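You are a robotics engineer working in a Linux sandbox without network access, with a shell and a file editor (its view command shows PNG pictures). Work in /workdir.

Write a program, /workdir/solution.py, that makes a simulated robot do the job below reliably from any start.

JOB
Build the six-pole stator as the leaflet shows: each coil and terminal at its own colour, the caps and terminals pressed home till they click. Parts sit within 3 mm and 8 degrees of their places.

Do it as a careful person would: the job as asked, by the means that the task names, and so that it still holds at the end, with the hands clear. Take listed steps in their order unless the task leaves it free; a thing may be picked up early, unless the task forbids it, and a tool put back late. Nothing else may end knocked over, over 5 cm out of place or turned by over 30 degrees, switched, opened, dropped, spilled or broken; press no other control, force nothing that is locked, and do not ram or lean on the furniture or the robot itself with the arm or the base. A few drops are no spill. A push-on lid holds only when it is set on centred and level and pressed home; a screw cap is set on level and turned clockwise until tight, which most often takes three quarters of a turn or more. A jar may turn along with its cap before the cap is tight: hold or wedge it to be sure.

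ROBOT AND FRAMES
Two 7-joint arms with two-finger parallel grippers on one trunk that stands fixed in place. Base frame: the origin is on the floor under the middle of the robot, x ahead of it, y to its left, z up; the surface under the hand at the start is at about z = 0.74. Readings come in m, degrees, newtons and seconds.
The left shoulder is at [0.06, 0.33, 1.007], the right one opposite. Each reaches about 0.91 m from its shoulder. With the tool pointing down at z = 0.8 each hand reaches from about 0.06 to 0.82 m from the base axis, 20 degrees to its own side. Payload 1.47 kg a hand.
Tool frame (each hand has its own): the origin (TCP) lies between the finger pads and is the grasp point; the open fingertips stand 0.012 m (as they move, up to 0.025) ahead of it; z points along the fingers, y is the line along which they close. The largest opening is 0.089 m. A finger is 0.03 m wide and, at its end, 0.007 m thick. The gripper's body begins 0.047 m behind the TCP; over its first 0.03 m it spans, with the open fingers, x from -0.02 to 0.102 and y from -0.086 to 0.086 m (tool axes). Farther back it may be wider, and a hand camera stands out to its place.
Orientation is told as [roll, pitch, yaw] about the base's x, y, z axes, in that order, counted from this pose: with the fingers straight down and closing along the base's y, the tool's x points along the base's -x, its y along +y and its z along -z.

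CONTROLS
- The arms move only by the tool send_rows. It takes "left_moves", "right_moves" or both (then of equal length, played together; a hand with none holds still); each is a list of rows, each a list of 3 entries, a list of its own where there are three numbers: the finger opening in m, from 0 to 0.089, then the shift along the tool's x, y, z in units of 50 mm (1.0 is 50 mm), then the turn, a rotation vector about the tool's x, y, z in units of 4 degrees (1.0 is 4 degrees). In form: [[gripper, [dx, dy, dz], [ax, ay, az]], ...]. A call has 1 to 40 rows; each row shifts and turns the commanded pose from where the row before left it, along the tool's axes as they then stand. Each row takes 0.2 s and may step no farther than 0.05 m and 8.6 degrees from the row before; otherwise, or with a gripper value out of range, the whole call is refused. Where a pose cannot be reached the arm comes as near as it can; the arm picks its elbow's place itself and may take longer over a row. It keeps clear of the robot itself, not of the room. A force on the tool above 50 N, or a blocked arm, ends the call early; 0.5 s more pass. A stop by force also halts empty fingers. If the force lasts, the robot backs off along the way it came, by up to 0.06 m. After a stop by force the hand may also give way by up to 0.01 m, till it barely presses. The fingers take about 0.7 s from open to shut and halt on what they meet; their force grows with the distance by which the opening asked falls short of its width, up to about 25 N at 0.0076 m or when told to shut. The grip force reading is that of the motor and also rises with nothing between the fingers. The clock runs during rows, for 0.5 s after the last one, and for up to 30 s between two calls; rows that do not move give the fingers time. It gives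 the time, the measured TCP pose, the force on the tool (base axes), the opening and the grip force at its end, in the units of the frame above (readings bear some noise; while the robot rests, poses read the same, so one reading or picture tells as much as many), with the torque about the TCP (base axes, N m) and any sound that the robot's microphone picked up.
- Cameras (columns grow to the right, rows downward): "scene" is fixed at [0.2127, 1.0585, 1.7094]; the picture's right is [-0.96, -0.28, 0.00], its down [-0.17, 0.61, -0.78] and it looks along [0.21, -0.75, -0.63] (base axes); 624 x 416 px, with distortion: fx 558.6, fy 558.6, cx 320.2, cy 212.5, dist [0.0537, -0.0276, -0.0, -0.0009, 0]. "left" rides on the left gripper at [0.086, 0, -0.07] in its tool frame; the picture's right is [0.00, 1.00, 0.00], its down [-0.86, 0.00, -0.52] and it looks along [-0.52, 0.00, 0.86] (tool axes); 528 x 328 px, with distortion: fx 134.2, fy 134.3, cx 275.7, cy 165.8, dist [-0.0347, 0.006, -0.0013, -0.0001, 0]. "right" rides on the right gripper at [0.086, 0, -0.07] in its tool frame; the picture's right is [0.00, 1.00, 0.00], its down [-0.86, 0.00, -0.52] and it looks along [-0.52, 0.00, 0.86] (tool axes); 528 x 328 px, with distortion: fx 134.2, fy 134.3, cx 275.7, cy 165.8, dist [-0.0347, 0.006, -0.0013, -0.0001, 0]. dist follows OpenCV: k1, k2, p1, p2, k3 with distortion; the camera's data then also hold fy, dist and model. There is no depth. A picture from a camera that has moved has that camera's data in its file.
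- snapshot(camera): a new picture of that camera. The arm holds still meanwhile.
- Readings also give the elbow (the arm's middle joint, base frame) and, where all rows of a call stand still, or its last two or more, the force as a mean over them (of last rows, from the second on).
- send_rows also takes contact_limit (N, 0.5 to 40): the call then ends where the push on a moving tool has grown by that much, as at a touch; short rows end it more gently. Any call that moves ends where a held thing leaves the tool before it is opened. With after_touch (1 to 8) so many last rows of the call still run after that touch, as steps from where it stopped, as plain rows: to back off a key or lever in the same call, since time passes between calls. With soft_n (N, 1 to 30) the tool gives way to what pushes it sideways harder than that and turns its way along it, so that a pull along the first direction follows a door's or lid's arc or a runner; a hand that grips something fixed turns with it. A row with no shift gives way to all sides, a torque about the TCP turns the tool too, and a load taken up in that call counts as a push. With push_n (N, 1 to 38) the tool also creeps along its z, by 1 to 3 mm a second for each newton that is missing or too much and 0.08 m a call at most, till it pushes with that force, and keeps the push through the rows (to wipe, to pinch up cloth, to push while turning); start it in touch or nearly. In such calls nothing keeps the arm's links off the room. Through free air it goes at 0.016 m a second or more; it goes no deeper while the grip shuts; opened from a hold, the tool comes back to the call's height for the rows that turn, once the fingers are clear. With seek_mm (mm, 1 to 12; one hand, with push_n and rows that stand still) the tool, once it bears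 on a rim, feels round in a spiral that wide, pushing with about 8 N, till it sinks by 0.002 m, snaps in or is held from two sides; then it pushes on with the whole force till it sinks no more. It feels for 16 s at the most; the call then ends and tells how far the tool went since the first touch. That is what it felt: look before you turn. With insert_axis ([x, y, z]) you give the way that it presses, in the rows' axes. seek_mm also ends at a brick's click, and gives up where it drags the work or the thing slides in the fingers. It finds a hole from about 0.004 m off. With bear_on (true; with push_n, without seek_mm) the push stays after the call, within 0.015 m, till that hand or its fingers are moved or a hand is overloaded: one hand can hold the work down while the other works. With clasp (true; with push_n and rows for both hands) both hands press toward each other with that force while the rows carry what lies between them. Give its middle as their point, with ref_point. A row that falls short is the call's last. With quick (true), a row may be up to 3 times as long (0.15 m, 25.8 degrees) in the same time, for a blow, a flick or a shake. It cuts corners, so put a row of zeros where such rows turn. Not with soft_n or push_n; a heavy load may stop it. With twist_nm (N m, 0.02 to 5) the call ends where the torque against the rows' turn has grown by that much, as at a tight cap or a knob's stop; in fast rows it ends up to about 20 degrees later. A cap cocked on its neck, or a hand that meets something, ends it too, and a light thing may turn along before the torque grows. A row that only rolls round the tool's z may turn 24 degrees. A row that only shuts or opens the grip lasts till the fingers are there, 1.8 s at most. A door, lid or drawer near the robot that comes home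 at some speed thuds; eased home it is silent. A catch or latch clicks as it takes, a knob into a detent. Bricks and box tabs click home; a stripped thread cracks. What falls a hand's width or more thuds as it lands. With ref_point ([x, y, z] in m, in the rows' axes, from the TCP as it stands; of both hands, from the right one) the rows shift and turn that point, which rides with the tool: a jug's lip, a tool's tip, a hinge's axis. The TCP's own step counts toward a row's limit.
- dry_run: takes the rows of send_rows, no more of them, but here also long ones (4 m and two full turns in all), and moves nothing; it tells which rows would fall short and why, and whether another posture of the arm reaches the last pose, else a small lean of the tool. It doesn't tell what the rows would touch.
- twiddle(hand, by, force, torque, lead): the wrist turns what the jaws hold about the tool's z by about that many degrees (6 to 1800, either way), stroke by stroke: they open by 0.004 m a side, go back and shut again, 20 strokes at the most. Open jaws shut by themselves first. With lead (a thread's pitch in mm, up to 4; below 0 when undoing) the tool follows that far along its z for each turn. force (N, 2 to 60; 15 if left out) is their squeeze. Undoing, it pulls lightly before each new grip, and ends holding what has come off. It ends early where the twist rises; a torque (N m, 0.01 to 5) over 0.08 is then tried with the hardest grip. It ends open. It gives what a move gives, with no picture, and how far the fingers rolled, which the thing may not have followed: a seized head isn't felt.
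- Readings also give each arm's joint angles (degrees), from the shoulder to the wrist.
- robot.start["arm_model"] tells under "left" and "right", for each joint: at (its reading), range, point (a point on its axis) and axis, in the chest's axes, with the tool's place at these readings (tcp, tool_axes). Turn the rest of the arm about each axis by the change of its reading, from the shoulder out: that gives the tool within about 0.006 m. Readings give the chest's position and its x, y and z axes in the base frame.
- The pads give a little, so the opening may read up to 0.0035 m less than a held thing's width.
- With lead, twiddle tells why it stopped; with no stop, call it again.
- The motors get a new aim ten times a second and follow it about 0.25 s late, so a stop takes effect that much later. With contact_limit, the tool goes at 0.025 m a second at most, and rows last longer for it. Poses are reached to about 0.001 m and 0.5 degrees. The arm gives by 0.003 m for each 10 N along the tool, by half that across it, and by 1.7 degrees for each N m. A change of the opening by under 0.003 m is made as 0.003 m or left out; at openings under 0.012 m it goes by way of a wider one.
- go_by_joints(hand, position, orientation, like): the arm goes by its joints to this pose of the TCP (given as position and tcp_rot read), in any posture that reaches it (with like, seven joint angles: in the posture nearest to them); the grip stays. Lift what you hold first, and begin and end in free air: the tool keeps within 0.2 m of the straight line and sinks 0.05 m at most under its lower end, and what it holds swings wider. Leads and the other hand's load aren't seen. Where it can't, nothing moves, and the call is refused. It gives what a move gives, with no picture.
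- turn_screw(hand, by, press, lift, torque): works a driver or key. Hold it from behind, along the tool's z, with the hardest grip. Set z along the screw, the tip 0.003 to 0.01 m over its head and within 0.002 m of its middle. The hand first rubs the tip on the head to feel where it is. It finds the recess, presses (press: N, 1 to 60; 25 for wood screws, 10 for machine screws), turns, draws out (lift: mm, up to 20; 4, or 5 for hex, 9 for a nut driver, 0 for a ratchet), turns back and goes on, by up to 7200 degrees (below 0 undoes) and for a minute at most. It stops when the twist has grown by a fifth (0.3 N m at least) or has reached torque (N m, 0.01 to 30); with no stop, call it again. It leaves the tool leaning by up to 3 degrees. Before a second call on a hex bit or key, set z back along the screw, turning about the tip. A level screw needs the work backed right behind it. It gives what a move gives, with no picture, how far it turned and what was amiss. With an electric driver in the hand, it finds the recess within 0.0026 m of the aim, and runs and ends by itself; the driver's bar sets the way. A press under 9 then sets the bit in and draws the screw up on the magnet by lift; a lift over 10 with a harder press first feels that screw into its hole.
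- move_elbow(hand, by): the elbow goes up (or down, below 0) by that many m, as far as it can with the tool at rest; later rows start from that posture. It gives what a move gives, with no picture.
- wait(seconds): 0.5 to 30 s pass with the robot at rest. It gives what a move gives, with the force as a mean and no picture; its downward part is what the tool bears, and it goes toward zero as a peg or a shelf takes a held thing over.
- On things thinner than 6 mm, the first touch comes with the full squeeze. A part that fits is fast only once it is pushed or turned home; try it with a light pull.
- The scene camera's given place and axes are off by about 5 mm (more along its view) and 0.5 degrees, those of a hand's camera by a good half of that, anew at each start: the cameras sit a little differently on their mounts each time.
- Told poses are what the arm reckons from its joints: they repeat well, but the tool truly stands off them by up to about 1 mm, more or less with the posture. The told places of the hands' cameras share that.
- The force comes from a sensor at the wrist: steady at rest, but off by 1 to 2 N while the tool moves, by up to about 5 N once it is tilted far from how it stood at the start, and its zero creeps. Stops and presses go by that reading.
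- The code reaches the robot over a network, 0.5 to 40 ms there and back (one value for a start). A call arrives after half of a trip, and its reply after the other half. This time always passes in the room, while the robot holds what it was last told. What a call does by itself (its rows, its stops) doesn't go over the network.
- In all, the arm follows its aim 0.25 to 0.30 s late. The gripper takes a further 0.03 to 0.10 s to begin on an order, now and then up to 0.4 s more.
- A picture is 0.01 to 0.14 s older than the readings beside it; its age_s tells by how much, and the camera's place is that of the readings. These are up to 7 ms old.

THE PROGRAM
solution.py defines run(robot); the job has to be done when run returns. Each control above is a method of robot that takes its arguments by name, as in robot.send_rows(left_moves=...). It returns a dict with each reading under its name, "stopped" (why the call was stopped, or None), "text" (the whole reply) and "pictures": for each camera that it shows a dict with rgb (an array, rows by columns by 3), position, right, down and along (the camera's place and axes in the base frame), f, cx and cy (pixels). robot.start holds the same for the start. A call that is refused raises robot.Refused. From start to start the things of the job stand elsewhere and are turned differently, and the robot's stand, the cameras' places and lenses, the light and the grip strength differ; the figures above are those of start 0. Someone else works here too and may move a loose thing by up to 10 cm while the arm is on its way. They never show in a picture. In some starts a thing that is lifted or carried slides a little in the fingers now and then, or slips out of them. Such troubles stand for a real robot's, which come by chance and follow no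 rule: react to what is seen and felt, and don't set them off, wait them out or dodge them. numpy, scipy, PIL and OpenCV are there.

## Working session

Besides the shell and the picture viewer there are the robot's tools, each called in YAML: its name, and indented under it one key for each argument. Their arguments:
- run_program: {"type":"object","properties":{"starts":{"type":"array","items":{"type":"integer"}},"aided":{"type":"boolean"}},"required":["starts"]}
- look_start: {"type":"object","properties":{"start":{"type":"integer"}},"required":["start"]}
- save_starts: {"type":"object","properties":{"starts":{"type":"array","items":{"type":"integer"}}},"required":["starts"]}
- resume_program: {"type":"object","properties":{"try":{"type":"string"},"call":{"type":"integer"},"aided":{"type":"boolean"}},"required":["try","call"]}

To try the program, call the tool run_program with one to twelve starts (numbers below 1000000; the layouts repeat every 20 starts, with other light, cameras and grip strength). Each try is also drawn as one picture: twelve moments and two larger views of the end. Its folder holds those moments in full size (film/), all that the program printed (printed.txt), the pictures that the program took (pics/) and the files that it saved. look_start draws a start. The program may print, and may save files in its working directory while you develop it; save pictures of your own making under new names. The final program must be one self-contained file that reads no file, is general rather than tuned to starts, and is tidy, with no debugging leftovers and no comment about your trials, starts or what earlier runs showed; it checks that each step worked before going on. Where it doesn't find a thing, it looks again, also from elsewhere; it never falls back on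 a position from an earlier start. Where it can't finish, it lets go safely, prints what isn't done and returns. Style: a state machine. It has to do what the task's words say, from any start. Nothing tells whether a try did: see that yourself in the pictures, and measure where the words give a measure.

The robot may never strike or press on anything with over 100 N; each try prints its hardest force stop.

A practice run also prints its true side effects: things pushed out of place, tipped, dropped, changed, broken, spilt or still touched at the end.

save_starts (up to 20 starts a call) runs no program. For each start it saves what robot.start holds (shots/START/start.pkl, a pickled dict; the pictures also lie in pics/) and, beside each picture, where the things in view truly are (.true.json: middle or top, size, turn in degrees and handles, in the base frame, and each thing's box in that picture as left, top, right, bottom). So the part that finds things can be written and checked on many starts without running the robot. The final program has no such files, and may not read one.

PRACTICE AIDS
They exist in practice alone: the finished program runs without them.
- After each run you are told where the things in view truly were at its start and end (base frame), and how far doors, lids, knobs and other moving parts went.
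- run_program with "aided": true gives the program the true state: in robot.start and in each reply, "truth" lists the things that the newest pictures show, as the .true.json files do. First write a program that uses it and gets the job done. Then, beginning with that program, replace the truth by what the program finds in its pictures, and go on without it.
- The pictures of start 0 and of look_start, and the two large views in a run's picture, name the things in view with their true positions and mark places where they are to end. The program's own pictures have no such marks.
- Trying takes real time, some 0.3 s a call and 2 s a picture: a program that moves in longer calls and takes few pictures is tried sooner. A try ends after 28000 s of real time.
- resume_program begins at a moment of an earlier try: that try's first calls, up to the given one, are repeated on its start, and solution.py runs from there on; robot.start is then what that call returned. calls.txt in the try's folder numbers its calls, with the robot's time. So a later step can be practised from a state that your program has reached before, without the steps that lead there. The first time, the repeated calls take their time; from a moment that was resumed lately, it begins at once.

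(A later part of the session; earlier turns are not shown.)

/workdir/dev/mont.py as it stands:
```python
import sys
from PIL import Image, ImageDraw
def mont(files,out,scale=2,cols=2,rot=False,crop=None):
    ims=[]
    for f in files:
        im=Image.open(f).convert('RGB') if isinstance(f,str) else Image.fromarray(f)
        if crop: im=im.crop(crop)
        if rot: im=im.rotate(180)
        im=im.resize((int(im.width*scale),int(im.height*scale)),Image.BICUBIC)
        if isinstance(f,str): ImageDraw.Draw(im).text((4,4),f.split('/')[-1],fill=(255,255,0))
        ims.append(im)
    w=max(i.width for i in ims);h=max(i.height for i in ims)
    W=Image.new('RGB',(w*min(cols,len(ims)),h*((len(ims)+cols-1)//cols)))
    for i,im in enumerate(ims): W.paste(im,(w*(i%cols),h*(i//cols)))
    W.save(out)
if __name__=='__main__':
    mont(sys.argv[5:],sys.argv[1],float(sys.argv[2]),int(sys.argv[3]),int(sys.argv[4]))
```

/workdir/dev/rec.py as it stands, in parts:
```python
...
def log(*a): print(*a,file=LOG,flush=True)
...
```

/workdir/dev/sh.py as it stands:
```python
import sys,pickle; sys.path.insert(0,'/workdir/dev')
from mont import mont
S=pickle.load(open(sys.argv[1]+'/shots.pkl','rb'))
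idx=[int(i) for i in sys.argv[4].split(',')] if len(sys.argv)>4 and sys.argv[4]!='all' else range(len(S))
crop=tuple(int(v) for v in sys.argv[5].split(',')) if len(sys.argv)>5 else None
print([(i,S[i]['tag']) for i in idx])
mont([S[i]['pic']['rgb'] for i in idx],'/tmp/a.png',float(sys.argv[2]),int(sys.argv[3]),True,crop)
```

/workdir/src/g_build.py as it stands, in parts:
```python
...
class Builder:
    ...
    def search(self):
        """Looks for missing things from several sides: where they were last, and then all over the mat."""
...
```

View /tmp/a.png

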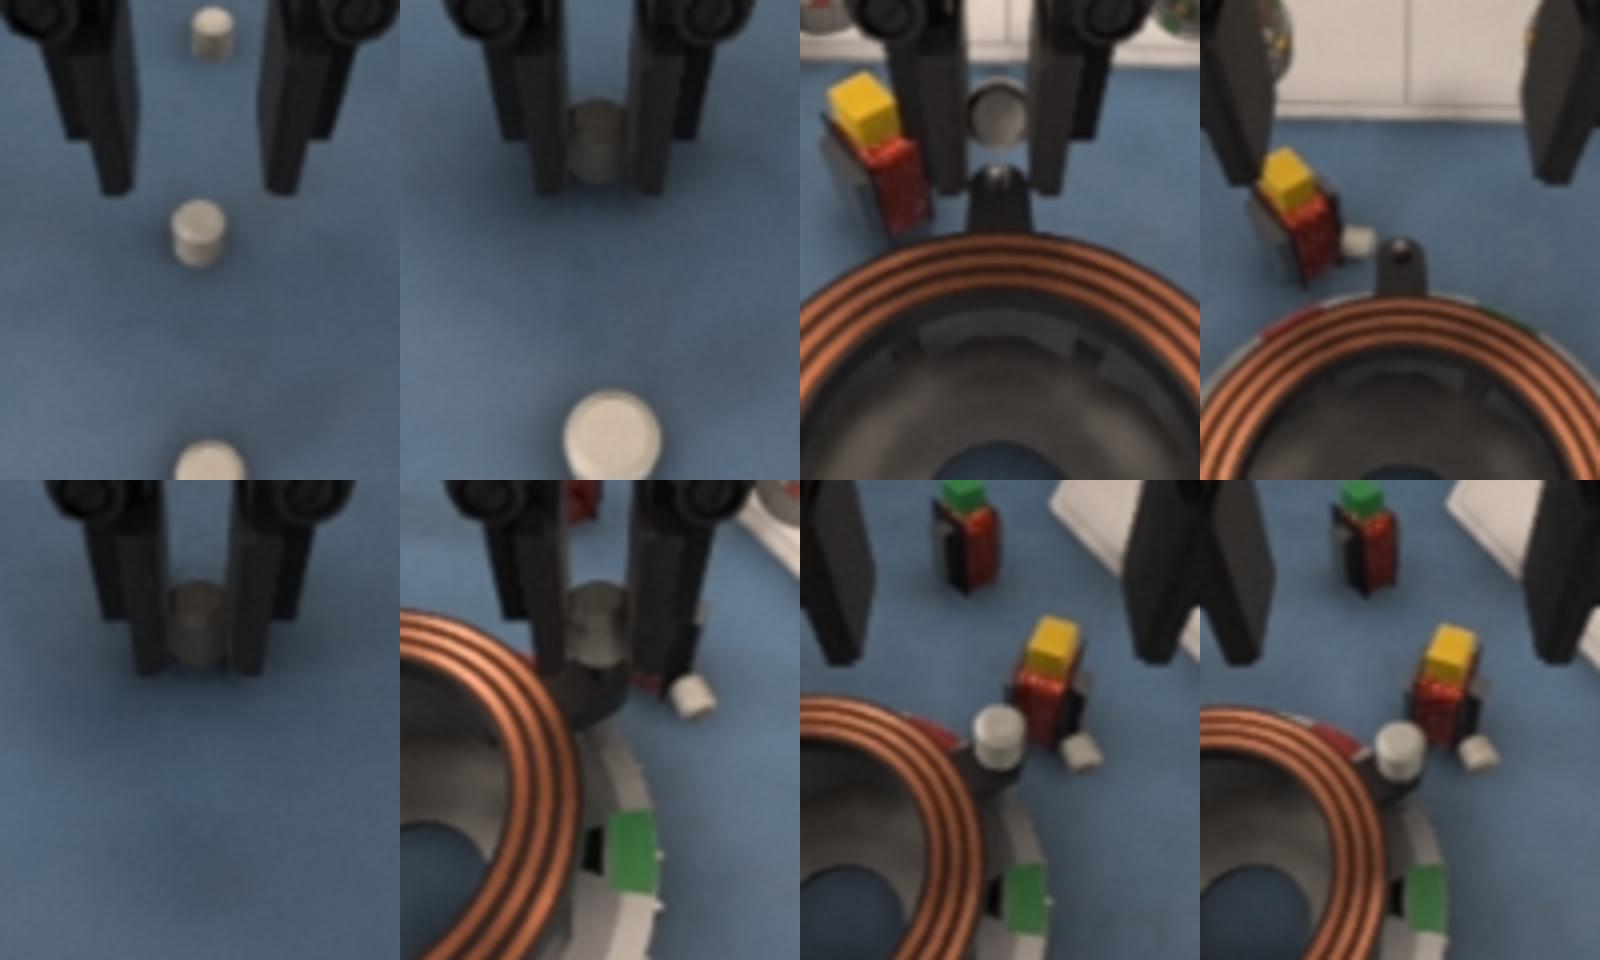

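```bash
cd /workdir; awk '/shot 35/{f=1} f' runs/014_start20/log.txt | grep -v -E '^   [a-z]' | cut -c1-150 | sed 's/np.float64//g' | head -75
```

```text
   [141] shot 35
  held 0.5294117647058824 ((-0.24973966977899567), (199.57932786461703)) (array([-0.2, -0.1, -0.2]), array([ 0., -0.,  0.]))
STATE carry ('cap', 0)
   [142] send r t296 n4 [ 567.9 -481.7  788.9] [-0.4, 0.1, 19.5] F [-0.1, 0.1, 0.0] w 14.5 
   [143] send r t302 n29 [644.1 -30.  862.3] [-0.2, 0.2, 59.8] F [-0.1, 0.2, 0.2] w 14.5 
   [144] send r t303 n2 [645.3 -30.6 864.2] [-0.1, -0.3, 60.3] F [-0.2, 0.3, 0.3] w 14.5 
STATE align ('cap', 0)
   [145] shot 36
  climb [ 0.1 -0.   5.2] 9.76588445009202
  loose [(0.6764705882352942)] ((-0.12620720070144023), (200.30872491311032)) [ 1.  -0.  -0.7] [ 0.   1.5 -0. ]
  tight [(0.6764705882352942), (0.7558441558441559)] (array([ 0.7, -0.2, -1. ]), array([ 0. ,  1.5, -0. ]))
  base [-0.2  0.   0. ] housing            569.5   -30.5   0.0 yaw    0.0 tilt   0.0
STATE insert ('cap', 0)
   [146] send r t304 n2 [645.5 -30.7 863.2] [0.2, -1.4, 60.8] F [-0.3, 0.1, 0.2] w 14.5 
   [147] send r t305 n2 [645.7 -29.5 863.4] [0.2, -1.4, 60.3] F [0.2, -0.1, 0.1] w 14.5 
   [148] send r t307 n9 [645.9 -30.  857.8] [0.2, -1.4, 60.3] F [0.0, -0.4, 0.4] w 14.5 stopped in row 7 (right hand): the force on the tool changed
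  peck (0, 0) [0.5 0.2 5.6]
   [149] send r t308 n2 [645.7 -30.2 857.8] [-0.2, -1.8, 60.3] F [-1.6, -2.3, 2.7] w 14.5 
    probe [ 0.3 -0.   5.6] 2.4000000000000004
   [150] send r t309 n2 [645.7 -30.2 857.6] [-0.2, -1.7, 60.3] F [-2.1, -2.5, 4.2] w 14.5 
    probe [ 0.3 -0.   5.4] 3.9000000000000004
   [151] send r t310 n2 [645.8 -30.5 854. ] [-0.1, -1.6, 60.3] F [-1.5, -2.2, 0.9] w 14.5 
    probe [ 0.4 -0.3  1.8] 0.6000000000000001
   [152] send r t311 n2 [645.9 -30.6 853.8] [-0.2, -1.6, 60.3] F [-2.1, -3.0, 2.8] w 14.5 
    probe [ 0.5 -0.4  1.6] 2.5
   [153] send r t312 n2 [645.9 -30.6 853.8] [-0.2, -1.6, 60.3] F [-2.7, -3.3, 4.3] w 14.5 
    probe [ 0.5 -0.4  1.6] 4.0
   [154] send r t313 n2 [646.  -30.5 853.7] [-0.2, -1.6, 60.3] F [-3.4, -3.5, 5.6] w 14.5 
    probe [ 0.6 -0.3  1.5] 5.3
   [155] send r t314 n2 [646.1 -30.4 853.6] [-0.2, -1.7, 60.2] F [-4.1, -3.9, 6.7] w 14.5 
    probe [ 0.7 -0.2  1.4] 6.4
   [156] send r t315 n2 [646.1 -30.4 853.6] [-0.3, -1.8, 60.2] F [-3.4, -4.3, 8.0] w 14.5 
    probe [ 0.7 -0.2  1.4] 7.7
   [157] send r t316 n2 [646.1 -30.4 853.6] [-0.3, -1.8, 60.2] F [-4.3, -4.7, 9.5] w 14.5 
    probe [ 0.7 -0.2  1.4] 9.2
   [158] send r t317 n2 [646.1 -30.4 853.6] [-0.3, -1.8, 60.2] F [-3.7, -4.5, 7.8] w 14.5 
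STATE release ('cap', 0)
   [159] send r t319 n3 [646.1 -30.4 853.7] [-0.2, -1.8, 60.3] F [0.0, -0.1, 0.6] w 18.9 
   [160] send r t321 n7 [645.2 -30.4 903.8] [-0.2, -1.8, 60.3] F [0.1, -0.1, 0.3] w 18.9 
STATE check ('cap', 0)
   [161] send r t322 n3 [645.2 -30.5 903.7] [-0.2, -1.8, 60.3] F [0.2, 0.1, 0.2] w 59.6 
   [162] shot 37
  check [(0.8653846153846154), (0.741424802110818)] ((0.9157228679853449), (164.626279711534)) [-0.1 -0.5  2.8
STATE press ('cap', 0)
   [163] send r t326 n14 [645.6 -29.9 874.9] [0.0, -0.2, 59.8] F [-0.1, 0.0, 0.2] w 0.0 
   [164] send r t327 n2 [645.7 -30.  876.4] [0.0, -0.2, 59.8] F [-0.1, -0.1, 0.0] w 0.0 
   [165] send r t330 n10 [645.8 -30.  864.1] [0.0, -0.2, 59.8] F [-0.3, 0.1, 0.9] w 0.0 stopped in row 10 (right hand): the force on the tool change
    press [0.3 0.5 0.3] 0.9
   [166] send r t331 n2 [645.9 -30.  864. ] [-0.1, -0.2, 59.8] F [-0.3, -0.2, 2.3] w 0.0 
    press [0.4 0.5 0.2] 2.3
   [167] send r t332 n2 [645.9 -30.  864. ] [-0.1, -0.2, 59.8] F [-1.7, -0.8, 5.1] w 0.0 
    press [0.4 0.5 0.2] 5.1
   [168] send r t333 n2 [646.  -30.  863.9] [-0.1, -0.2, 59.8] F [-2.2, -1.2, 6.3] w 0.0 
    press [0.5 0.5 0.1] 6.3
   [169] send r t334 n2 [646.  -29.9 863.9] [-0.1, -0.2, 59.8] F [-3.7, -2.0, 9.1] w 0.0 
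    press [0.5 0.6 0.1] 9.1
   [170] send r t335 n2 [646.1 -30.  863.9] [-0.1, -0.3, 59.8] F [-4.6, -2.5, 10.4] w 0.0 
    press [0.6 0.5 0.1] 10.4
   [171] send r t336 n2 [646.1 -29.9 863.8] [-0.1, -0.3, 59.8] F [-5.7, -3.4, 13.3] w 0.0 
    press [ 0.6  0.6 -0. ] 13.3
   [172] send r t337 n2 [646.2 -29.9 863.8] [-0.2, -0.3, 59.8] F [-6.4, -3.7, 14.7] w 0.0 
    press [ 0.7  0.6 -0. ] 14.7
   [173] send r t338 n2 [646.3 -29.9 863.7] [-0.3, -0.4, 59.7] F [-6.5, -4.4, 16.8] w 0.0 
    press [ 0.8  0.6 -0.1] 16.8
   [174] send r t339 n2 [646.3 -30.  863.7] [-0.3, -0.4, 59.7] F [-6.8, -4.5, 18.1] w 0.0 
    press [ 0.8  0.5 -0.1] 18.1
   [175] send r t340 n2 [646.3 -30.1 863.6] [-0.3, -0.5, 59.8] F [-6.9, -4.0, 19.0] w 0.0 
    press [ 0.8  0.4 -0.2] 19.0
   [176] send r t341 n2 [646.  -30.1 862.7] [-0.3, -0.3, 59.8] F [-9.8, -6.1, 21.4] w 0.0  heard: snap
    press [ 0.5  0.4 -1.1] 21.4
   [177] send r t342 n2 [646.1 -30.  862.7] [-0.3, -0.4, 59.8] F [-10.2, -6.6, 23.4] w 0.0 
    press [ 0.6  0.5 -1.1] 23.4
   [178] send r t343 n2 [646.2 -30.  862.7] [-0.4, -0.4, 59.8] F [-10.9, -6.9, 25.1] w 0.0 
    press [ 0.7  0.5 -1.1] 25.1
   [179] send r t344 n2 [646.3 -30.1 862.6] [-0.4, -0.6, 59.8] F [-11.2, -6.2, 27.4] w 0.0 
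```

```bash
cd /workdir; f() { awk "/$2/{f=1} f" runs/$1/log.txt | grep -v -E '^   [a-z]' | sed 's/np.float64//g' | grep -v -E '^    (press|probe)' | grep -v -E '^   \[.*send.* w [0-9.]+ $' | grep -v go_b| cut -c1-170; }; f 014_start20 'shot 38' | grep -v shot | head -60; echo; grep -B3 -A1 snap runs/014_start*/log.txt | grep -v press | cut -c1-140
```

```text
STATE choose ('cap', 0)
  plan cap                729.1  -458.7   0.0 yaw  -30.7 tilt   0.0 right Step(kind='cap', colour='', angle=112) cost 0.0 pick [ -0.   -0.  -30.7] goal [541.3  40.  824. 
STATE approach ('cap', 112)
  seen cap                728.9  -458.7   0.1 yaw  -30.3 tilt   0.0 0.7524271844660194 ((0.8889841999908153), (276.55086395790624)) [(1.64, 0.75)] [0.2 0.4]
STATE grasp ('cap', 112)
  held 0.375 ((-0.2395626036623621), (205.8384853185747)) (array([-0.6, -0.1,  0.2]), array([-0. ,  0.1,  0. ]))
STATE carry ('cap', 112)
STATE align ('cap', 112)
  climb [-2.3 -0.   2.7] 8.056761396230552
  loose [(0.625)] ((-0.23413311441631562), (206.9097697146584)) [ 0.5 -0.  -0.6] [-0.   0.8  0. ]
  tight [(0.625), (0.8870056497175142)] (array([-0.6, -0.1,  0.2]), array([0. , 0.2, 0. ]))
  base [-0.  -0.1  0.1] housing            569.6   -30.6   0.1 yaw   -0.0 tilt   0.0
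STATE insert ('cap', 112)
   [200] send r t384 n9 [541.5  39.8 854.2] [0.0, -0.1, 111.9] F [-0.1, -0.1, 0.5] w 14.7 stopped in row 9 (right hand): the force on the tool changed
  peck (0, 0) [0.2 0.6 0.8]
STATE release ('cap', 112)
STATE check ('cap', 112)
  check [(0.8653846153846154), (0.8650137741046832)] ((0.7181957012162927), (156.78825649270692)) [-0.3  0.2  1.7] [-0.1 -0.2 -0.1]
STATE press ('cap', 112)
   [213] send r t403 n10 [541.7  40.4 864.3] [-0.3, 0.2, 119.9] F [0.0, 0.0, 0.9] w 0.0 stopped in row 10 (right hand): the force on the tool change
   [221] send r t410 n2 [542.2  40.8 862.8] [-0.5, 0.1, 119.9] F [-4.5, -3.4, 15.8] w 0.0  heard: snap
STATE choose ('cap', 112)
STATE search None
missing [] [ 348. -620.  976.  556.] [(array([-2.5,  1.4, -3.2]), array([-2.6,  2.6,  1.5])), (array([ 1.2, -1.2, -3.5]), array([-5.5, -0.2,  2.1]))]
STATE choose None
STATE search None
missing [] [ 348. -620.  976.  556.] [(array([-2.5,  1.4, -3.2]), array([-2.6,  2.6,  1.5])), (array([ 1.2, -1.2, -3.5]), array([-5.5, -0.2,  2.1]))]
STATE choose None
STATE search None
missing [] [ 348. -620.  976.  556.] [(array([-2.5,  1.4, -3.2]), array([-2.6,  2.6,  1.5])), (array([ 1.2, -1.2, -3.5]), array([-5.5, -0.2,  2.1]))]
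STATE choose None
STATE search None
missing [] [ 348. -620.  976.  556.] [(array([-2.5,  1.4, -3.2]), array([-2.6,  2.6,  1.5])), (array([ 1.2, -1.2, -3.5]), array([-5.5, -0.2,  2.1]))]
STATE choose None
STATE search None
missing [] [ 348. -620.  976.  556.] [(array([-2.5,  1.4, -3.2]), array([-2.6,  2.6,  1.5])), (array([ 1.2, -1.2, -3.5]), array([-5.5, -0.2,  2.1]))]
STATE choose None
STATE search None
missing [] [ 348. -620.  976.  556.] [(array([-2.5,  1.4, -3.2]), array([-2.6,  2.6,  1.5])), (array([ 1.2, -1.2, -3.5]), array([-5.5, -0.2,  2.1]))]
STATE choose None
STATE search None
missing [] [ 348. -620.  976.  556.] [(array([-2.5,  1.4, -3.2]), array([-2.6,  2.6,  1.5])), (array([ 1.2, -1.2, -3.5]), array([-5.5, -0.2,  2.1]))]
STATE choose None
STATE search None
missing [] [ 348. -620.  976.  556.] [(array([-2.5,  1.4, -3.2]), array([-2.6,  2.6,  1.5])), (array([ 1.2, -1.2, -3.5]), array([-5.5, -0.2,  2.1]))]
STATE choose None
STATE search None
missing [] [ 348. -620.  976.  556.] [(array([-2.5,  1.4, -3.2]), array([-2.6,  2.6,  1.5])), (array([ 1.2, -1.2, -3.5]), array([-5.5, -0.2,  2.1]))]
STATE choose None
STATE search None
missing [] [ 348. -620.  976.  556.] [(array([-2.5,  1.4, -3.2]), array([-2.6,  2.6,  1.5])), (array([ 1.2, -1.2, -3.5]), array([-5.5, -0.2,  2.1]))]
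STATE choose None
STATE search None
missing [] [ 348. -620.  976.  556.] [(array([-2.5,  1.4, -3.2]), array([-2.6,  2.6,  1.5])), (array([ 1.2, -1.2, -3.5]), array([-5.5, -0.2,  2.1]))]
STATE choose None
STATE search None
missing [] [ 348. -620.  976.  556.] [(array([-2.5,  1.4, -3.2]), array([-2.6,  2.6,  1.5])), (array([ 1.2, -1.2, -3.5]), array([-5.5, -0.2,  2.1]))]
STATE choose None
STATE search None
missing [('cap', '')] [ 348. -620.  976.  556.] [(array([-2.5,  1.4, -3.2]), array([-2.6,  2.6,  1.5])), (array([ 1.2, -1.2, -3.5]), array([-5.5, -0.2,  2.1]))]

runs/014_start20/log.txt-   [175] send r t340 n2 [646.3 -30.1 863.6] [-0.3, -0.5, 59.8] F [-6.9, -4.0, 19.0] w 0.0 
runs/014_start20/log.txt:   [176] send r t341 n2 [646.  -30.1 862.7] [-0.3, -0.3, 59.8] F [-9.8, -6.1, 21.4] w 0.0  heard: snap
--
runs/014_start20/log.txt-   [220] send r t409 n2 [542.1  40.7 863.8] [-0.6, 0.1, 119.9] F [-3.5, -2.7, 14.8] w 0.0 
runs/014_start20/log.txt:   [221] send r t410 n2 [542.2  40.8 862.8] [-0.5, 0.1, 119.9] F [-4.5, -3.4, 15.8] w 0.0  heard: snap
--
runs/014_start42/log.txt-   [119] send r t242 n2 [546.1 -30.  863.6] [-0.2, -0.1, 59.7] F [-5.0, -3.6, 16.0] w 0.0 
runs/014_start42/log.txt:   [120] send r t242 n2 [546.2 -30.1 863. ] [-0.2, -0.1, 59.7] F [-5.9, -4.3, 17.9] w 0.0  heard: snap
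--
runs/014_start42/log.txt-   [219] send r t374 n2 [ 441.2 -101.2  863.5] [0.1, -0.1, -120.0] F [-6.4, -4.1, 17.9] w 0.0 
runs/014_start42/log.txt:   [220] send r t376 n2 [ 441.1 -101.2  862.6] [0.1, 0.0, -120.0] F [-6.2, -4.3, 18.7] w 0.0  heard: snap
--
runs/014_start42/log.txt-   [266] send r t443 n2 [425.9 -56.2 877.8] [0.1, -0.4, 59.8] F [-0.8, -1.1, 13.1] w 0.0 
runs/014_start42/log.txt:   [267] send r t444 n2 [424.9 -56.7 877. ] [0.1, -0.2, 59.8] F [-5.0, -3.2, 17.3] w 0.0  heard: snap
--
runs/014_start42/log.txt-   [332] send r t547 n2 [419.  -28.7 877.8] [0.5, -0.7, -0.1] F [-2.1, -2.3, 16.4] w 0.0 
runs/014_start42/log.txt:   [333] send r t548 n2 [417.6 -30.  877. ] [0.2, -0.4, -0.1] F [-6.5, -6.0, 19.3] w 0.0  heard: snap
--
runs/014_start42/log.txt-   [417] send r t670 n4 [417.9 -26.8 868. ] [1.6, -36.2, 73.7] F [9.0, 4.2, -9.0] w 13.7  stops so far: 1, the hard
runs/014_start42/log.txt-   [418] send r t671 n2 [417.9 -26.7 868. ] [1.6, -36.1, 73.7] F [7.9, 1.3, -7.6] w 13.7  stops so far: 1, the hard
runs/014_start42/log.txt-   [419] send r t672 n2 [419.  -26.1 874.4] [1.6, -36.5, 73.9] F [10.3, 0.8, -4.2] w 13.7  heard: pop, pop stops so
runs/014_start42/log.txt:   [420] send r t674 n13 [416.9 -25.6 866.1] [1.7, -36.5, 74.0] F [4.8, 0.3, 0.3] w 13.7 stopped in row 8 (right ha
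runs/014_start42/log.txt-  peck (0, 1) [ 0.2 -0.4 11.5]
```

```bash
cd /workdir; f() { awk "/$2/{f=1} f" runs/$1/log.txt | grep -v -E '^   [a-z]' | sed 's/np.float64//g' | grep -v -E '^    (press|probe)' | grep -v -E '^   \[.*send.* w [0-9.]+ $' | grep -v go_b| cut -c1-170; }; f 014_start42 'STATE choose' | grep -v -E 'stopped in row.*the force on the tool ch|STATE (grasp|carry|release|approach|check|choose|insert|align)|  base|climb|loose' | sed -E 's/[0-9]+\.[0-9]{6,}/&@/g; s/(\.[0-9]{2})[0-9]+@/\1/g' | awk '/shot/{printf "%s ", $3; next} {print}' | cut -c1-170 | head -120
```

```text
  plan ring               471.8  -225.7   0.0 yaw   15.0 tilt   0.0 right Step(kind='ring', colour='', angle=0) cost 0.0 pick [ -0.  -0. -19.] goal [469.7 -30.1 815. ] [ 
19 20   seen ring               470.4  -226.1  -0.0 yaw   15.0 tilt   0.0 0.96 ((0.81), (6535.21)) [(1.77, 0.96)] [1.4 0. ]
21   held 0.95 ((0.83), (5423.76)) (array([ 0. ,  1.4, -0.4]), array([-0.2,  0.2,  1.3]))
22   tight [(0.94), (0.91)] (array([ 0. ,  1.5, -0.6]), array([-0.2,  0.2,  1.3]))
  peck (0, 0) [0.7 0.1 0. ]
23   check [(0.94), (0.78)] ((0.76), (3473.53)) [0.3 0.4 0.3] [-0.1  0.1 -0.1]
  plan cap                630.7  -251.8   0.0 yaw   -1.9 tilt   0.0 right Step(kind='cap', colour='', angle=0) cost 0.0 pick [ 0.   0.  58.1] goal [545.7 -30.4 824. ] [ 0
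24 25   seen cap                630.9  -251.4   0.0 yaw   -6.8 tilt   0.0 0.85 ((0.94), (267.32)) [(1.8, 0.85)] [0.5 4.9]
26   held 0.71 ((-0.00), (200.26)) (array([-0.5,  0.4,  0.1]), array([ 0.1,  0.1, -0. ]))
27   tight [(0.72), (0.81)] (array([ 0.5,  0.2, -1. ]), array([ 0.1,  0.8, -0. ]))
  peck (0, 0) [-0.   0.4  6. ]
28   check [(0.86), (0.84)] ((0.94), (154.38)) [ 0.2 -0.1  2.3] [ 0.2  0.1 -0.1]
STATE press ('cap', 0)
   [120] send r t242 n2 [546.2 -30.1 863. ] [-0.2, -0.1, 59.7] F [-5.9, -4.3, 17.9] w 0.0  heard: snap
29   plan cap                426.7  -349.0   0.0 yaw   62.3 tilt   0.0 right Step(kind='cap', colour='', angle=112) cost 0.0 pick [ 0.   0.  62.3] goal [441.5  40.4 824. 
30 31   seen cap                427.0  -348.9   0.0 yaw   54.4 tilt   0.0 0.88 ((0.95), (266.50)) [(1.84, 0.88)] [0.3 7.9]
32   held 0.76 ((0.05), (195.96)) (array([ 0.2,  0.1, -0.6]), array([0.1, 0.1, 0. ]))
33   tight [(0.72), (0.88)] (array([ 1.6,  0.1, -2. ]), array([ 0.2,  0.3, -0. ]))
  peck (0, 0) [ 0.4 -1.1  5.7]
34   check [(0.89), (0.88)] ((0.93), (155.39)) [-0.1 -0.2  2.3] [0.1 0.1 0. ]
STATE press ('cap', 112)
35   plan cap                571.2  -371.2   0.0 yaw   10.0 tilt   0.0 right Step(kind='cap', colour='', angle=-112) cost 0.0 pick [ 0.  0. 10.] goal [ 441.  -100.5  824.
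36 37   seen cap                571.8  -370.5   0.0 yaw   10.4 tilt   0.0 0.87 ((0.96), (266.63)) [(1.83, 0.87)] [1.  0.4]
38   held 0.38 ((-0.24), (198.55)) (array([-0.7, -0. , -0.4]), array([ 0. ,  0.1, -0. ]))
39   tight [(0.68), (0.87)] (array([-0.6,  0.1, -0.3]), array([ 0.1,  0.3, -0. ]))
  peck (0, 0) [ 0.2 -0.7  4.6]
40   check [(0.90), (0.94)] ((0.80), (147.74)) [ 0.1 -0.1  0.8] [-0.1  0.  -0.1]
STATE press ('cap', -112)
   [220] send r t376 n2 [ 441.1 -101.2  862.6] [0.1, 0.0, -120.0] F [-6.2, -4.3, 18.7] w 0.0  heard: snap
41   plan red terminal       344.7   -54.4   7.0 yaw  104.2 tilt  90.0 right Step(kind='terminal', colour='red', angle=210) cost 4.6 pick [  0.   60.  -75.8] goal [424.1 
42 43   seen red terminal       344.9   -53.8   7.0 yaw  103.5 tilt  90.0 0.76 ((0.72), (386.36)) [(1.49, 0.76), (1.15, 0.61)] [0.6 0.7]
44   held 0.62 ((0.63), (272.72)) (array([-0.6,  1. , -0. ]), array([ 0.8, -0.4, -0.4]))
45   tight [(0.66), (0.80)] (array([ 0.6,  0.5, -1.2]), array([ 0.9,  4.4, -0.2]))
  peck (0, 0) [-0.5 -0.3  0.1]
46   check [(0.77), (0.65)] ((0.65), (207.76)) [0.3 0.4 0.6] [  -0.3    0.2 -165.1]
STATE press ('red terminal', 210)
   [267] send r t444 n2 [424.9 -56.7 877. ] [0.1, -0.2, 59.8] F [-5.0, -3.2, 17.3] w 0.0  heard: snap
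47   plan green terminal     278.8  -102.7   7.0 yaw -144.4 tilt  90.0 right None cost 4.5 pick [   0.    -0.  -144.4] goal [ 334.  -109.2  747. ] [  0.  -0. -30.]
48 49   seen green terminal     278.5  -102.5   7.0 yaw -145.2 tilt  90.0 0.64 ((0.67), (404.54)) [(1.32, 0.65), (1.03, 0.56)] [0.3 0.8]
50   held 0.59 ((0.46), (273.83)) (array([-0.4, -0. , -0.6]), array([ 0. ,  0.9, -0.6]))
51   tight [(0.72)] (array([-0.5,  0.2, -0.6]), array([ 0. ,  1.8, -0.8]))
STATE set_down ('green terminal', None)
  plan green terminal     334.0  -109.2   7.0 yaw  -30.0 tilt  90.0 right Step(kind='terminal', colour='green', angle=180) cost 4.6 pick [ -0.  60. 150.] goal [417.1 -29.
52 53   seen green terminal     334.8  -105.4   7.0 yaw  -28.6 tilt  90.0 0.73 ((0.73), (387.58)) [(1.48, 0.73), (1.1, 0.53)] [3.9 1.4]
54   held 0.63 ((0.72), (276.49)) (array([ 0.1,  0.1, -0.3]), array([ 0.1, -0.1, -0.1]))
55   tight [(0.55), (0.87)] (array([-0.3,  0.3,  0.1]), array([-0.2,  3. ,  0. ]))
  peck (0, 0) [ 0.4 -0.3  0.8]
56   check [(0.73), (0.72)] ((0.78), (199.20)) [-0.9  0.1  0.1] [  -0.1   -0.2 -179.9]
STATE press ('green terminal', 180)
   [333] send r t548 n2 [417.6 -30.  877. ] [0.2, -0.4, -0.1] F [-6.5, -6.0, 19.3] w 0.0  heard: snap
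   [342] send r t557 n2 [418.9 -29.9 877.3] [0.3, -0.5, -0.2] F [-0.8, -1.5, 3.1] w 0.0 stopped in row 2 (right hand): the force on the tool passed  stops so far: 1, the 
   [343] send r t558 n2 [418.8 -29.9 877.2] [0.3, -0.5, -0.2] F [-1.3, -1.5, 5.0] w 0.0  stops so far: 1, the hardest at 50 N
   [344] send r t561 n12 [417.7 -29.8 927.5] [0.2, -0.1, -0.2] F [0.5, 0.2, -0.1] w 0.0  stops so far: 1, the hardest at 50 N
   [345] send r t562 n2 [417.6 -29.6 929.2] [-0.4, 0.3, 0.3] F [0.5, 0.0, 0.0] w 0.0  stops so far: 1, the hardest at 50 N
   [346] send r t564 n3 [417.6 -29.6 929.1] [-0.4, 0.3, 0.3] F [0.6, 0.3, -0.3] w 60.1  stops so far: 1, the hardest at 50 N
57   plan yellow terminal    292.0  -320.9   7.0 yaw  -82.3 tilt  90.0 right Step(kind='terminal', colour='yellow', angle=150) cost 5.1 pick [-0.  45.  97.7] goal [424.3 
   [348] send r t572 n39 [ 283.8 -261.7  854.7] [0.3, 45.4, 98.0] F [-0.5, -0.5, 0.5] w 27.9  stops so far: 1, the hardest at 50 N
   [349] send r t574 n2 [ 284.6 -260.6  853.5] [0.4, 44.9, 98.0] F [-0.5, -0.5, 0.7] w 27.9  stops so far: 1, the hardest at 50 N
58    [351] send r t575 n5 [ 284.1 -260.3  797.7] [0.4, 44.9, 98.1] F [-0.3, -0.5, 0.8] w 27.9  stops so far: 1, the hardest at 50 N
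59   seen yellow terminal    291.2  -320.9   7.0 yaw  -85.4 tilt  90.0 0.42 ((-0.30), (375.30)) [(0.12, 0.43), (-0.05, 0.33)] [0.8 3.2
STATE search ('yellow terminal', 150)
   [353] send r t581 n26 [ 290.3 -302.7  920.2] [0.0, 0.0, -0.1] F [0.3, 0.4, -0.2] w 88.8  stops so far: 1, the hardest at 50 N
   [354] send r t582 n2 [ 289.2 -302.5  920. ] [0.0, 0.1, -0.1] F [0.5, 0.5, -0.2] w 88.8  stops so far: 1, the hardest at 50 N
60    [356] send r t588 n25 [ 289.6 -301.7  919.8] [0.1, -0.3, 100.2] F [0.6, 0.3, 0.0] w 88.8  stops so far: 1, the hardest at 50 N
   [357] send r t589 n2 [ 289.6 -302.9  919.9] [0.1, 0.2, 100.1] F [0.5, 0.5, -0.3] w 88.8  stops so far: 1, the hardest at 50 N
61    [359] send r t594 n25 [ 289.7 -303.1  920.3] [-0.2, 0.1, -160.2] F [0.5, 0.3, 0.0] w 88.8  stops so far: 1, the hardest at 50 N
   [360] send r t595 n2 [ 289.4 -302.1  920.1] [0.3, 0.0, -159.7] F [0.5, 0.2, 0.0] w 88.8  stops so far: 1, the hardest at 50 N
62    [362] send r t599 n14 [ 289.8 -302.2  919.6] [-0.2, -0.1, -69.6] F [0.7, 0.2, -0.1] w 88.8  stops so far: 1, the hardest at 50 N
63 missing [] [ 248. -620.  940.  556.] [(array([-0.2,  0.8,  3.4]), array([-1.4, -2. ,  0.3])), (array([-2. , -3.8, -7.2]), array([-2.7,  2.4, -1.6]))]
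  plan yellow terminal    301.8  -268.6   7.0 yaw  -82.8 tilt  90.0 right Step(kind='terminal', colour='yellow', angle=150) cost 4.6 pick [-0.  60.  97.2] goal [424.3  -3
   [365] send r t609 n39 [ 292.6 -196.5  841.5] [0.2, 60.1, 97.5] F [-0.8, -0.6, 1.3] w 27.5  stops so far: 1, the hardest at 50 N
64    [368] send r t614 n5 [ 293.  -196.7  787.1] [0.3, 59.9, 97.3] F [-0.9, -0.6, 1.3] w 27.5  stops so far: 1, the hardest at 50 N
65   seen yellow terminal    303.7  -268.3   7.0 yaw  -79.9 tilt  90.0 0.76 ((0.83), (385.55)) [(1.59, 0.77), (1.27, 0.63)] [1.9 2.9]
   [370] send r t615 n3 [ 293.6 -209.3  779.4] [0.4, 59.9, 100.1] F [-0.8, -0.4, 1.3] w 27.5  stops so far: 1, the hardest at 50 N
   [371] send r t616 n2 [ 292.3 -209.6  779.3] [-0.6, 59.9, 99.8] F [-0.8, -0.5, 1.4] w 27.5  stops so far: 1, the hardest at 50 N
   [372] send r t618 n7 [ 296.9 -230.8  767.4] [-0.6, 59.9, 99.7] F [-0.6, -0.7, 1.1] w 27.5  stops so far: 1, the hardest at 50 N
   [373] send r t619 n3 [ 297.  -230.8  767.4] [-0.6, 59.9, 99.7] F [-0.7, -0.6, 1.2] w 13.7  stops so far: 1, the hardest at 50 N
66   held 0.50 ((0.76), (276.26)) (array([ 0.6, -0.1,  1.4]), array([ 1. ,  0. , -0.6]))
   [375] send r t621 n4 [ 296.7 -230.9  787.6] [-0.6, 59.9, 99.7] F [-0.7, -0.5, 0.9] w 13.7  stops so far: 1, the hardest at 50 N
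   [376] send r t627 n31 [417.6 -23.3 874.6] [1.3, -30.0, 74.5] F [1.6, 0.8, 0.5] w 13.7  stops so far: 1, the hardest at 50 N
   [377] send r t628 n2 [419.2 -21.7 873.5] [1.8, -29.8, 73.8] F [1.3, 0.5, 0.1] w 13.7  stops so far: 1, the hardest at 50 N
67   tight [(0.88), (0.81)] (array([-0.1, -0.1,  1.2]), array([ 1. ,  6.7, -0.7]))
   [379] send r t630 n2 [417.9 -24.7 871.3] [1.4, -36.3, 74.0] F [1.5, 0.8, 0.5] w 13.7  stops so far: 1, the hardest at 50 N
   [380] send r t630 n2 [417.6 -25.4 871.5] [1.7, -36.9, 73.9] F [3.2, 2.1, 0.1] w 13.7  stops so far: 1, the hardest at 50 N
  peck (0, 0) [ 0.3  0.1 14.4]
   [382] send r t633 n2 [418.  -25.5 869.1] [1.9, -36.8, 73.8] F [4.0, 1.4, 2.1] w 13.7  stops so far: 1, the hardest at 50 N
   [383] send r t634 n2 [418.1 -25.5 868.6] [1.9, -36.8, 73.8] F [3.5, 1.5, 3.2] w 13.7  stops so far: 1, the hardest at 50 N
   [384] send r t635 n2 [418.4 -25.2 867.9] [1.9, -36.8, 73.8] F [3.3, 1.4, 4.5] w 13.7  stops so far: 1, the hardest at 50 N
   [385] send r t636 n2 [418.3 -25.1 867.3] [1.9, -36.8, 73.8] F [2.9, 1.2, 5.2] w 13.7  stops so far: 1, the hardest at 50 N
   [386] send r t637 n2 [418.5 -24.6 866.3] [1.9, -36.8, 73.8] F [2.7, 1.0, 6.1] w 13.7  stops so far: 1, the hardest at 50 N
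   [387] send r t638 n2 [418.7 -24.6 865.3] [1.9, -36.8, 73.7] F [2.1, 0.8, 6.6] w 13.7  stops so far: 1, the hardest at 50 N
   [388] send r t639 n2 [418.6 -24.3 864.7] [1.9, -36.9, 73.7] F [1.7, 0.4, 7.7] w 13.7  stops so far: 1, the hardest at 50 N
   [389] send r t640 n2 [418.6 -24.4 864.7] [1.9, -37.0, 73.8] F [0.5, -0.6, 10.5] w 13.7  stops so far: 1, the hardest at 50 N
   [390] send r t641 n2 [418.6 -24.4 864.7] [1.9, -37.0, 73.7] F [2.0, 0.3, 6.0] w 13.7  stops so far: 1, the hardest at 50 N
   [391] send r t642 n4 [418.7 -25.6 868. ] [2.1, -36.6, 73.6] F [7.6, 2.2, -6.4] w 13.7  stops so far: 1, the hardest at 50 N
   [392] send r t643 n2 [418.6 -25.8 868.5] [2.1, -36.6, 73.5] F [7.0, 0.4, -5.0] w 13.7  stops so far: 1, the hardest at 50 N
   [393] send r t644 n2 [416.9 -23.1 874.2] [1.6, -36.7, 73.8] F [1.3, 0.8, 0.2] w 13.7  stops so far: 1, the hardest at 50 N
  peck (1, 0) [ 0.1  1.6 13.8]
   [395] send r t647 n2 [417.9 -23.  868.4] [1.4, -36.9, 73.9] F [4.0, 1.4, 2.0] w 13.7  stops so far: 1, the hardest at 50 N
   [396] send r t648 n2 [417.9 -23.1 867.9] [1.3, -36.9, 73.9] F [4.1, 1.2, 2.9] w 13.7  stops so far: 1, the hardest at 50 N
   [397] send r t649 n2 [418.3 -23.  866.2] [1.3, -36.9, 74.0] F [4.2, 1.4, 3.2] w 13.7  stops so far: 1, the hardest at 50 N
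   [398] send r t650 n2 [418.4 -22.9 865.4] [1.1, -36.9, 74.0] F [5.5, 0.4, 4.0] w 13.7  stops so far: 1, the hardest at 50 N
   [399] send r t651 n2 [418.5 -22.9 864.9] [1.1, -37.0, 74.1] F [5.3, 1.6, 4.5] w 13.7  stops so far: 1, the hardest at 50 N
   [400] send r t652 n2 [418.8 -23.  864.9] [1.2, -37.0, 74.0] F [4.0, -0.9, 7.4] w 13.7  stops so far: 1, the hardest at 50 N
   [401] send r t653 n2 [418.8 -23.  864.8] [1.2, -37.1, 74.0] F [2.7, -1.9, 9.5] w 13.7  stops so far: 1, the hardest at 50 N
   [402] send r t654 n2 [418.8 -23.  864.9] [1.2, -37.1, 73.9] F [4.5, -0.4, 5.2] w 13.7  stops so far: 1, the hardest at 50 N
   [403] send r t655 n3 [416.  -22.2 871.1] [1.6, -36.8, 73.8] F [1.7, 1.3, 0.0] w 13.7  stops so far: 1, the hardest at 50 N
   [404] send r t656 n2 [416.5 -24.1 872.1] [1.4, -36.9, 73.9] F [3.1, 2.7, 0.2] w 13.7  stops so far: 1, the hardest at 50 N
   [405] send r t657 n2 [418.  -26.6 871.5] [1.6, -36.4, 73.8] F [2.8, 2.2, 1.2] w 13.7  stops so far: 1, the hardest at 50 N
  peck (-1, 0) [ 0.4 -0.1 15.7]
   [407] send r t660 n2 [417.8 -26.7 870.4] [1.6, -36.3, 73.8] F [3.9, 2.2, -0.4] w 13.7  stops so far: 1, the hardest at 50 N
   [408] send r t660 n2 [417.8 -26.6 870.3] [1.5, -36.4, 73.8] F [2.9, 1.3, 3.5] w 13.7  stops so far: 1, the hardest at 50 N
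   [409] send r t662 n2 [417.8 -26.5 869.8] [1.5, -36.4, 73.8] F [2.6, 1.1, 4.5] w 13.7  stops so far: 1, the hardest at 50 N
   [410] send r t662 n2 [417.8 -26.3 869. ] [1.5, -36.4, 73.8] F [2.4, 1.0, 5.8] w 13.7  stops so far: 1, the hardest at 50 N
   [411] send r t664 n2 [418.2 -25.8 868.2] [1.5, -36.4, 73.8] F [2.0, 0.8, 6.4] w 13.7  stops so far: 1, the hardest at 50 N
   [412] send r t664 n2 [418.2 -25.8 867.7] [1.5, -36.5, 73.9] F [1.8, 1.7, 6.3] w 13.7  stops so far: 1, the hardest at 50 N
   [413] send r t665 n2 [418.  -25.9 866.9] [1.5, -36.5, 73.9] F [1.2, 1.6, 7.5] w 13.7  stops so far: 1, the hardest at 50 N
   [414] send r t666 n2 [417.9 -26.1 866.5] [1.4, -36.5, 73.9] F [2.7, 2.1, 8.1] w 13.7  stops so far: 1, the hardest at 50 N
   [415] send r t667 n2 [418.1 -25.7 865.7] [1.5, -36.5, 73.9] F [0.3, 1.1, 10.4] w 13.7  stops so far: 1, the hardest at 50 N
   [416] send r t668 n2 [418.1 -25.7 865.7] [1.5, -36.5, 73.9] F [1.1, 1.7, 7.7] w 13.7  stops so far: 1, the hardest at 50 N
```

```bash
cd /workdir; cat > dev/lg.py <<'E'
"""lg.py RUN [from_regex] [n] [-a]: compact log"""
import sys,re
a=[x for x in sys.argv[1:] if x!='-a']; full='-a' in sys.argv
L=open(f'/workdir/runs/{a[0]}/log.txt').read().split('\n'); on=len(a)<2; n=int(a[2]) if len(a)>2 else 80; out=[]; shots=''
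for l in L:
    if not on and re.search(a[1],l): on=True
    if not on: continue
    l=re.sub(r'np\.float\d+\(([^)]*)\)',r'\1',l); l=re.sub(r'array\(([^)]*)\)',r'\1',l); l=re.sub(r'(\.\d\d)\d+',r'\1',l); l=re.sub(r'stops so far.*','',l); l=re.sub(r'stopped in row (\d+) \(\w+ hand\): the ',r'STOP\1 ',l)
    if re.match(r'   [a-z]',l) and 'gone' not in l or l.startswith('    p'): continue
    m=re.match(r'   \[(\d+)\] shot (\d+)',l)
    if m: shots+=f'#{m[2]}@{m[1]} '; continue
    if not full and (re.match(r'   \[',l) and not re.search('heard|passed|left the|block',l) or re.match(r'STATE (grasp|carry|release|approach|check|choose|insert|align|press)',l)): continue
    l=re.sub(r'\s+',' ',l).replace('[ ','[').replace(',','').replace('force on the tool','').strip()
    out.append((shots+l)[:190]); shots=''
    if len(out)>=n: break
print('\n'.join(out))
E
python3 dev/lg.py 014_start42 'shot 34' 26 -a; python3 dev/sh.py runs/014_start42 4 5 33,34,35,44,45,54,55,66,67,57 225,100,325,230
```

```text
#34@161 check [0.89 0.88] (0.93 155.39) [-0.1 -0.2 2.3] [0.1 0.1 0. ]
STATE press ('cap' 112)
[162] send r t296 n14 [440.7 40.1 875.8] [0.1 -0.3 120.0] F [0.3 0.3 0.1] w 0.0
[163] send r t299 n10 [440.8 40.2 864.3] [0.1 -0.3 120.0] F [0.2 0.2 0.9] w 0.0 STOP10  change
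[164] send r t300 n2 [440.9 40.3 864.2] [0.1 -0.3 120.0] F [0.0 0.0 2.5] w 0.0
[165] send r t301 n2 [441.1 40.3 864.2] [0.0 -0.3 120.0] F [-1.0 -1.6 6.1] w 0.0
[166] send r t302 n2 [441.1 40.4 864.1] [0.0 -0.2 120.0] F [-1.8 -2.1 8.0] w 0.0
[167] send r t303 n2 [441.2 40.4 864. ] [0.0 -0.2 120.0] F [-3.3 -3.5 11.5] w 0.0
[168] send r t304 n2 [441.1 40.4 864. ] [-0.1 -0.2 119.9] F [-2.5 -3.6 12.7] w 0.0
[169] send r t305 n2 [441.2 40.5 863.9] [-0.1 -0.2 119.9] F [-3.7 -5.0 15.8] w 0.0
[170] send r t306 n2 [441.2 40.5 863.8] [-0.1 -0.2 119.9] F [-4.2 -5.5 17.7] w 0.0
[171] send r t307 n2 [441.6 40.8 863.5] [-0.1 -0.2 119.9] F [-4.8 -6.0 19.3] w 0.0
[172] send r t308 n2 [442. 41.1 863.2] [-0.2 -0.2 119.9] F [-5.5 -6.7 22.2] w 0.0
[173] send r t309 n2 [442.1 41.1 863.1] [-0.2 -0.2 120.0] F [-7.0 -7.0 24.5] w 0.0
[174] send r t310 n2 [442.1 41.1 863.1] [-0.2 -0.2 120.0] F [-7.6 -7.5 26.2] w 0.0
[175] send r t311 n2 [442.1 41.1 863.1] [-0.2 -0.2 119.9] F [-8.8 -8.8 29.7] w 0.0
[176] send r t312 n2 [442.1 41.1 863. ] [-0.2 -0.2 119.9] F [-9.6 -9.7 31.6] w 0.0
[177] send r t312 n2 [441.9 40.9 863. ] [-0.2 -0.2 119.9] F [-11.0 -11.0 35.2] w 0.0
[178] send r t314 n2 [441.9 41. 863. ] [-0.2 -0.2 119.9] F [-11.5 -11.8 37.1] w 0.0
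[179] send r t314 n2 [441.9 41. 863. ] [-0.2 -0.1 119.9] F [-13.1 -13.2 40.3] w 0.0
[180] send r t318 n16 [440.9 40. 913.4] [0.1 -0.3 120.0] F [0.2 0.0 -0.1] w 0.0
[181] send r t320 n3 [440.9 40. 913.4] [0.1 -0.3 120.0] F [0.2 0.0 0.0] w 60.1
#35@182 STATE choose ('cap' 112)
plan cap 571.2 -371.2 0.0 yaw 10.0 tilt 0.0 right Step(kind='cap' colour='' angle=-112) cost 0.0 pick [0. 0. 10.] goal [441. -100.5 824. ] [-0. -0. -112.2]
STATE approach ('cap' -112)
[183] send r t326 n26 [571.1 -371.3 862.6] [0.4 0.1 10.1] F [0.0 0.2 -0.1] w 29.2
[(33, 'align'), (34, 'check'), (35, 'press'), (44, 'grasp'), (45, 'align'), (54, 'grasp'), (55, 'align'), (66, 'grasp'), (67, 'align'), (57, 'press')]
```

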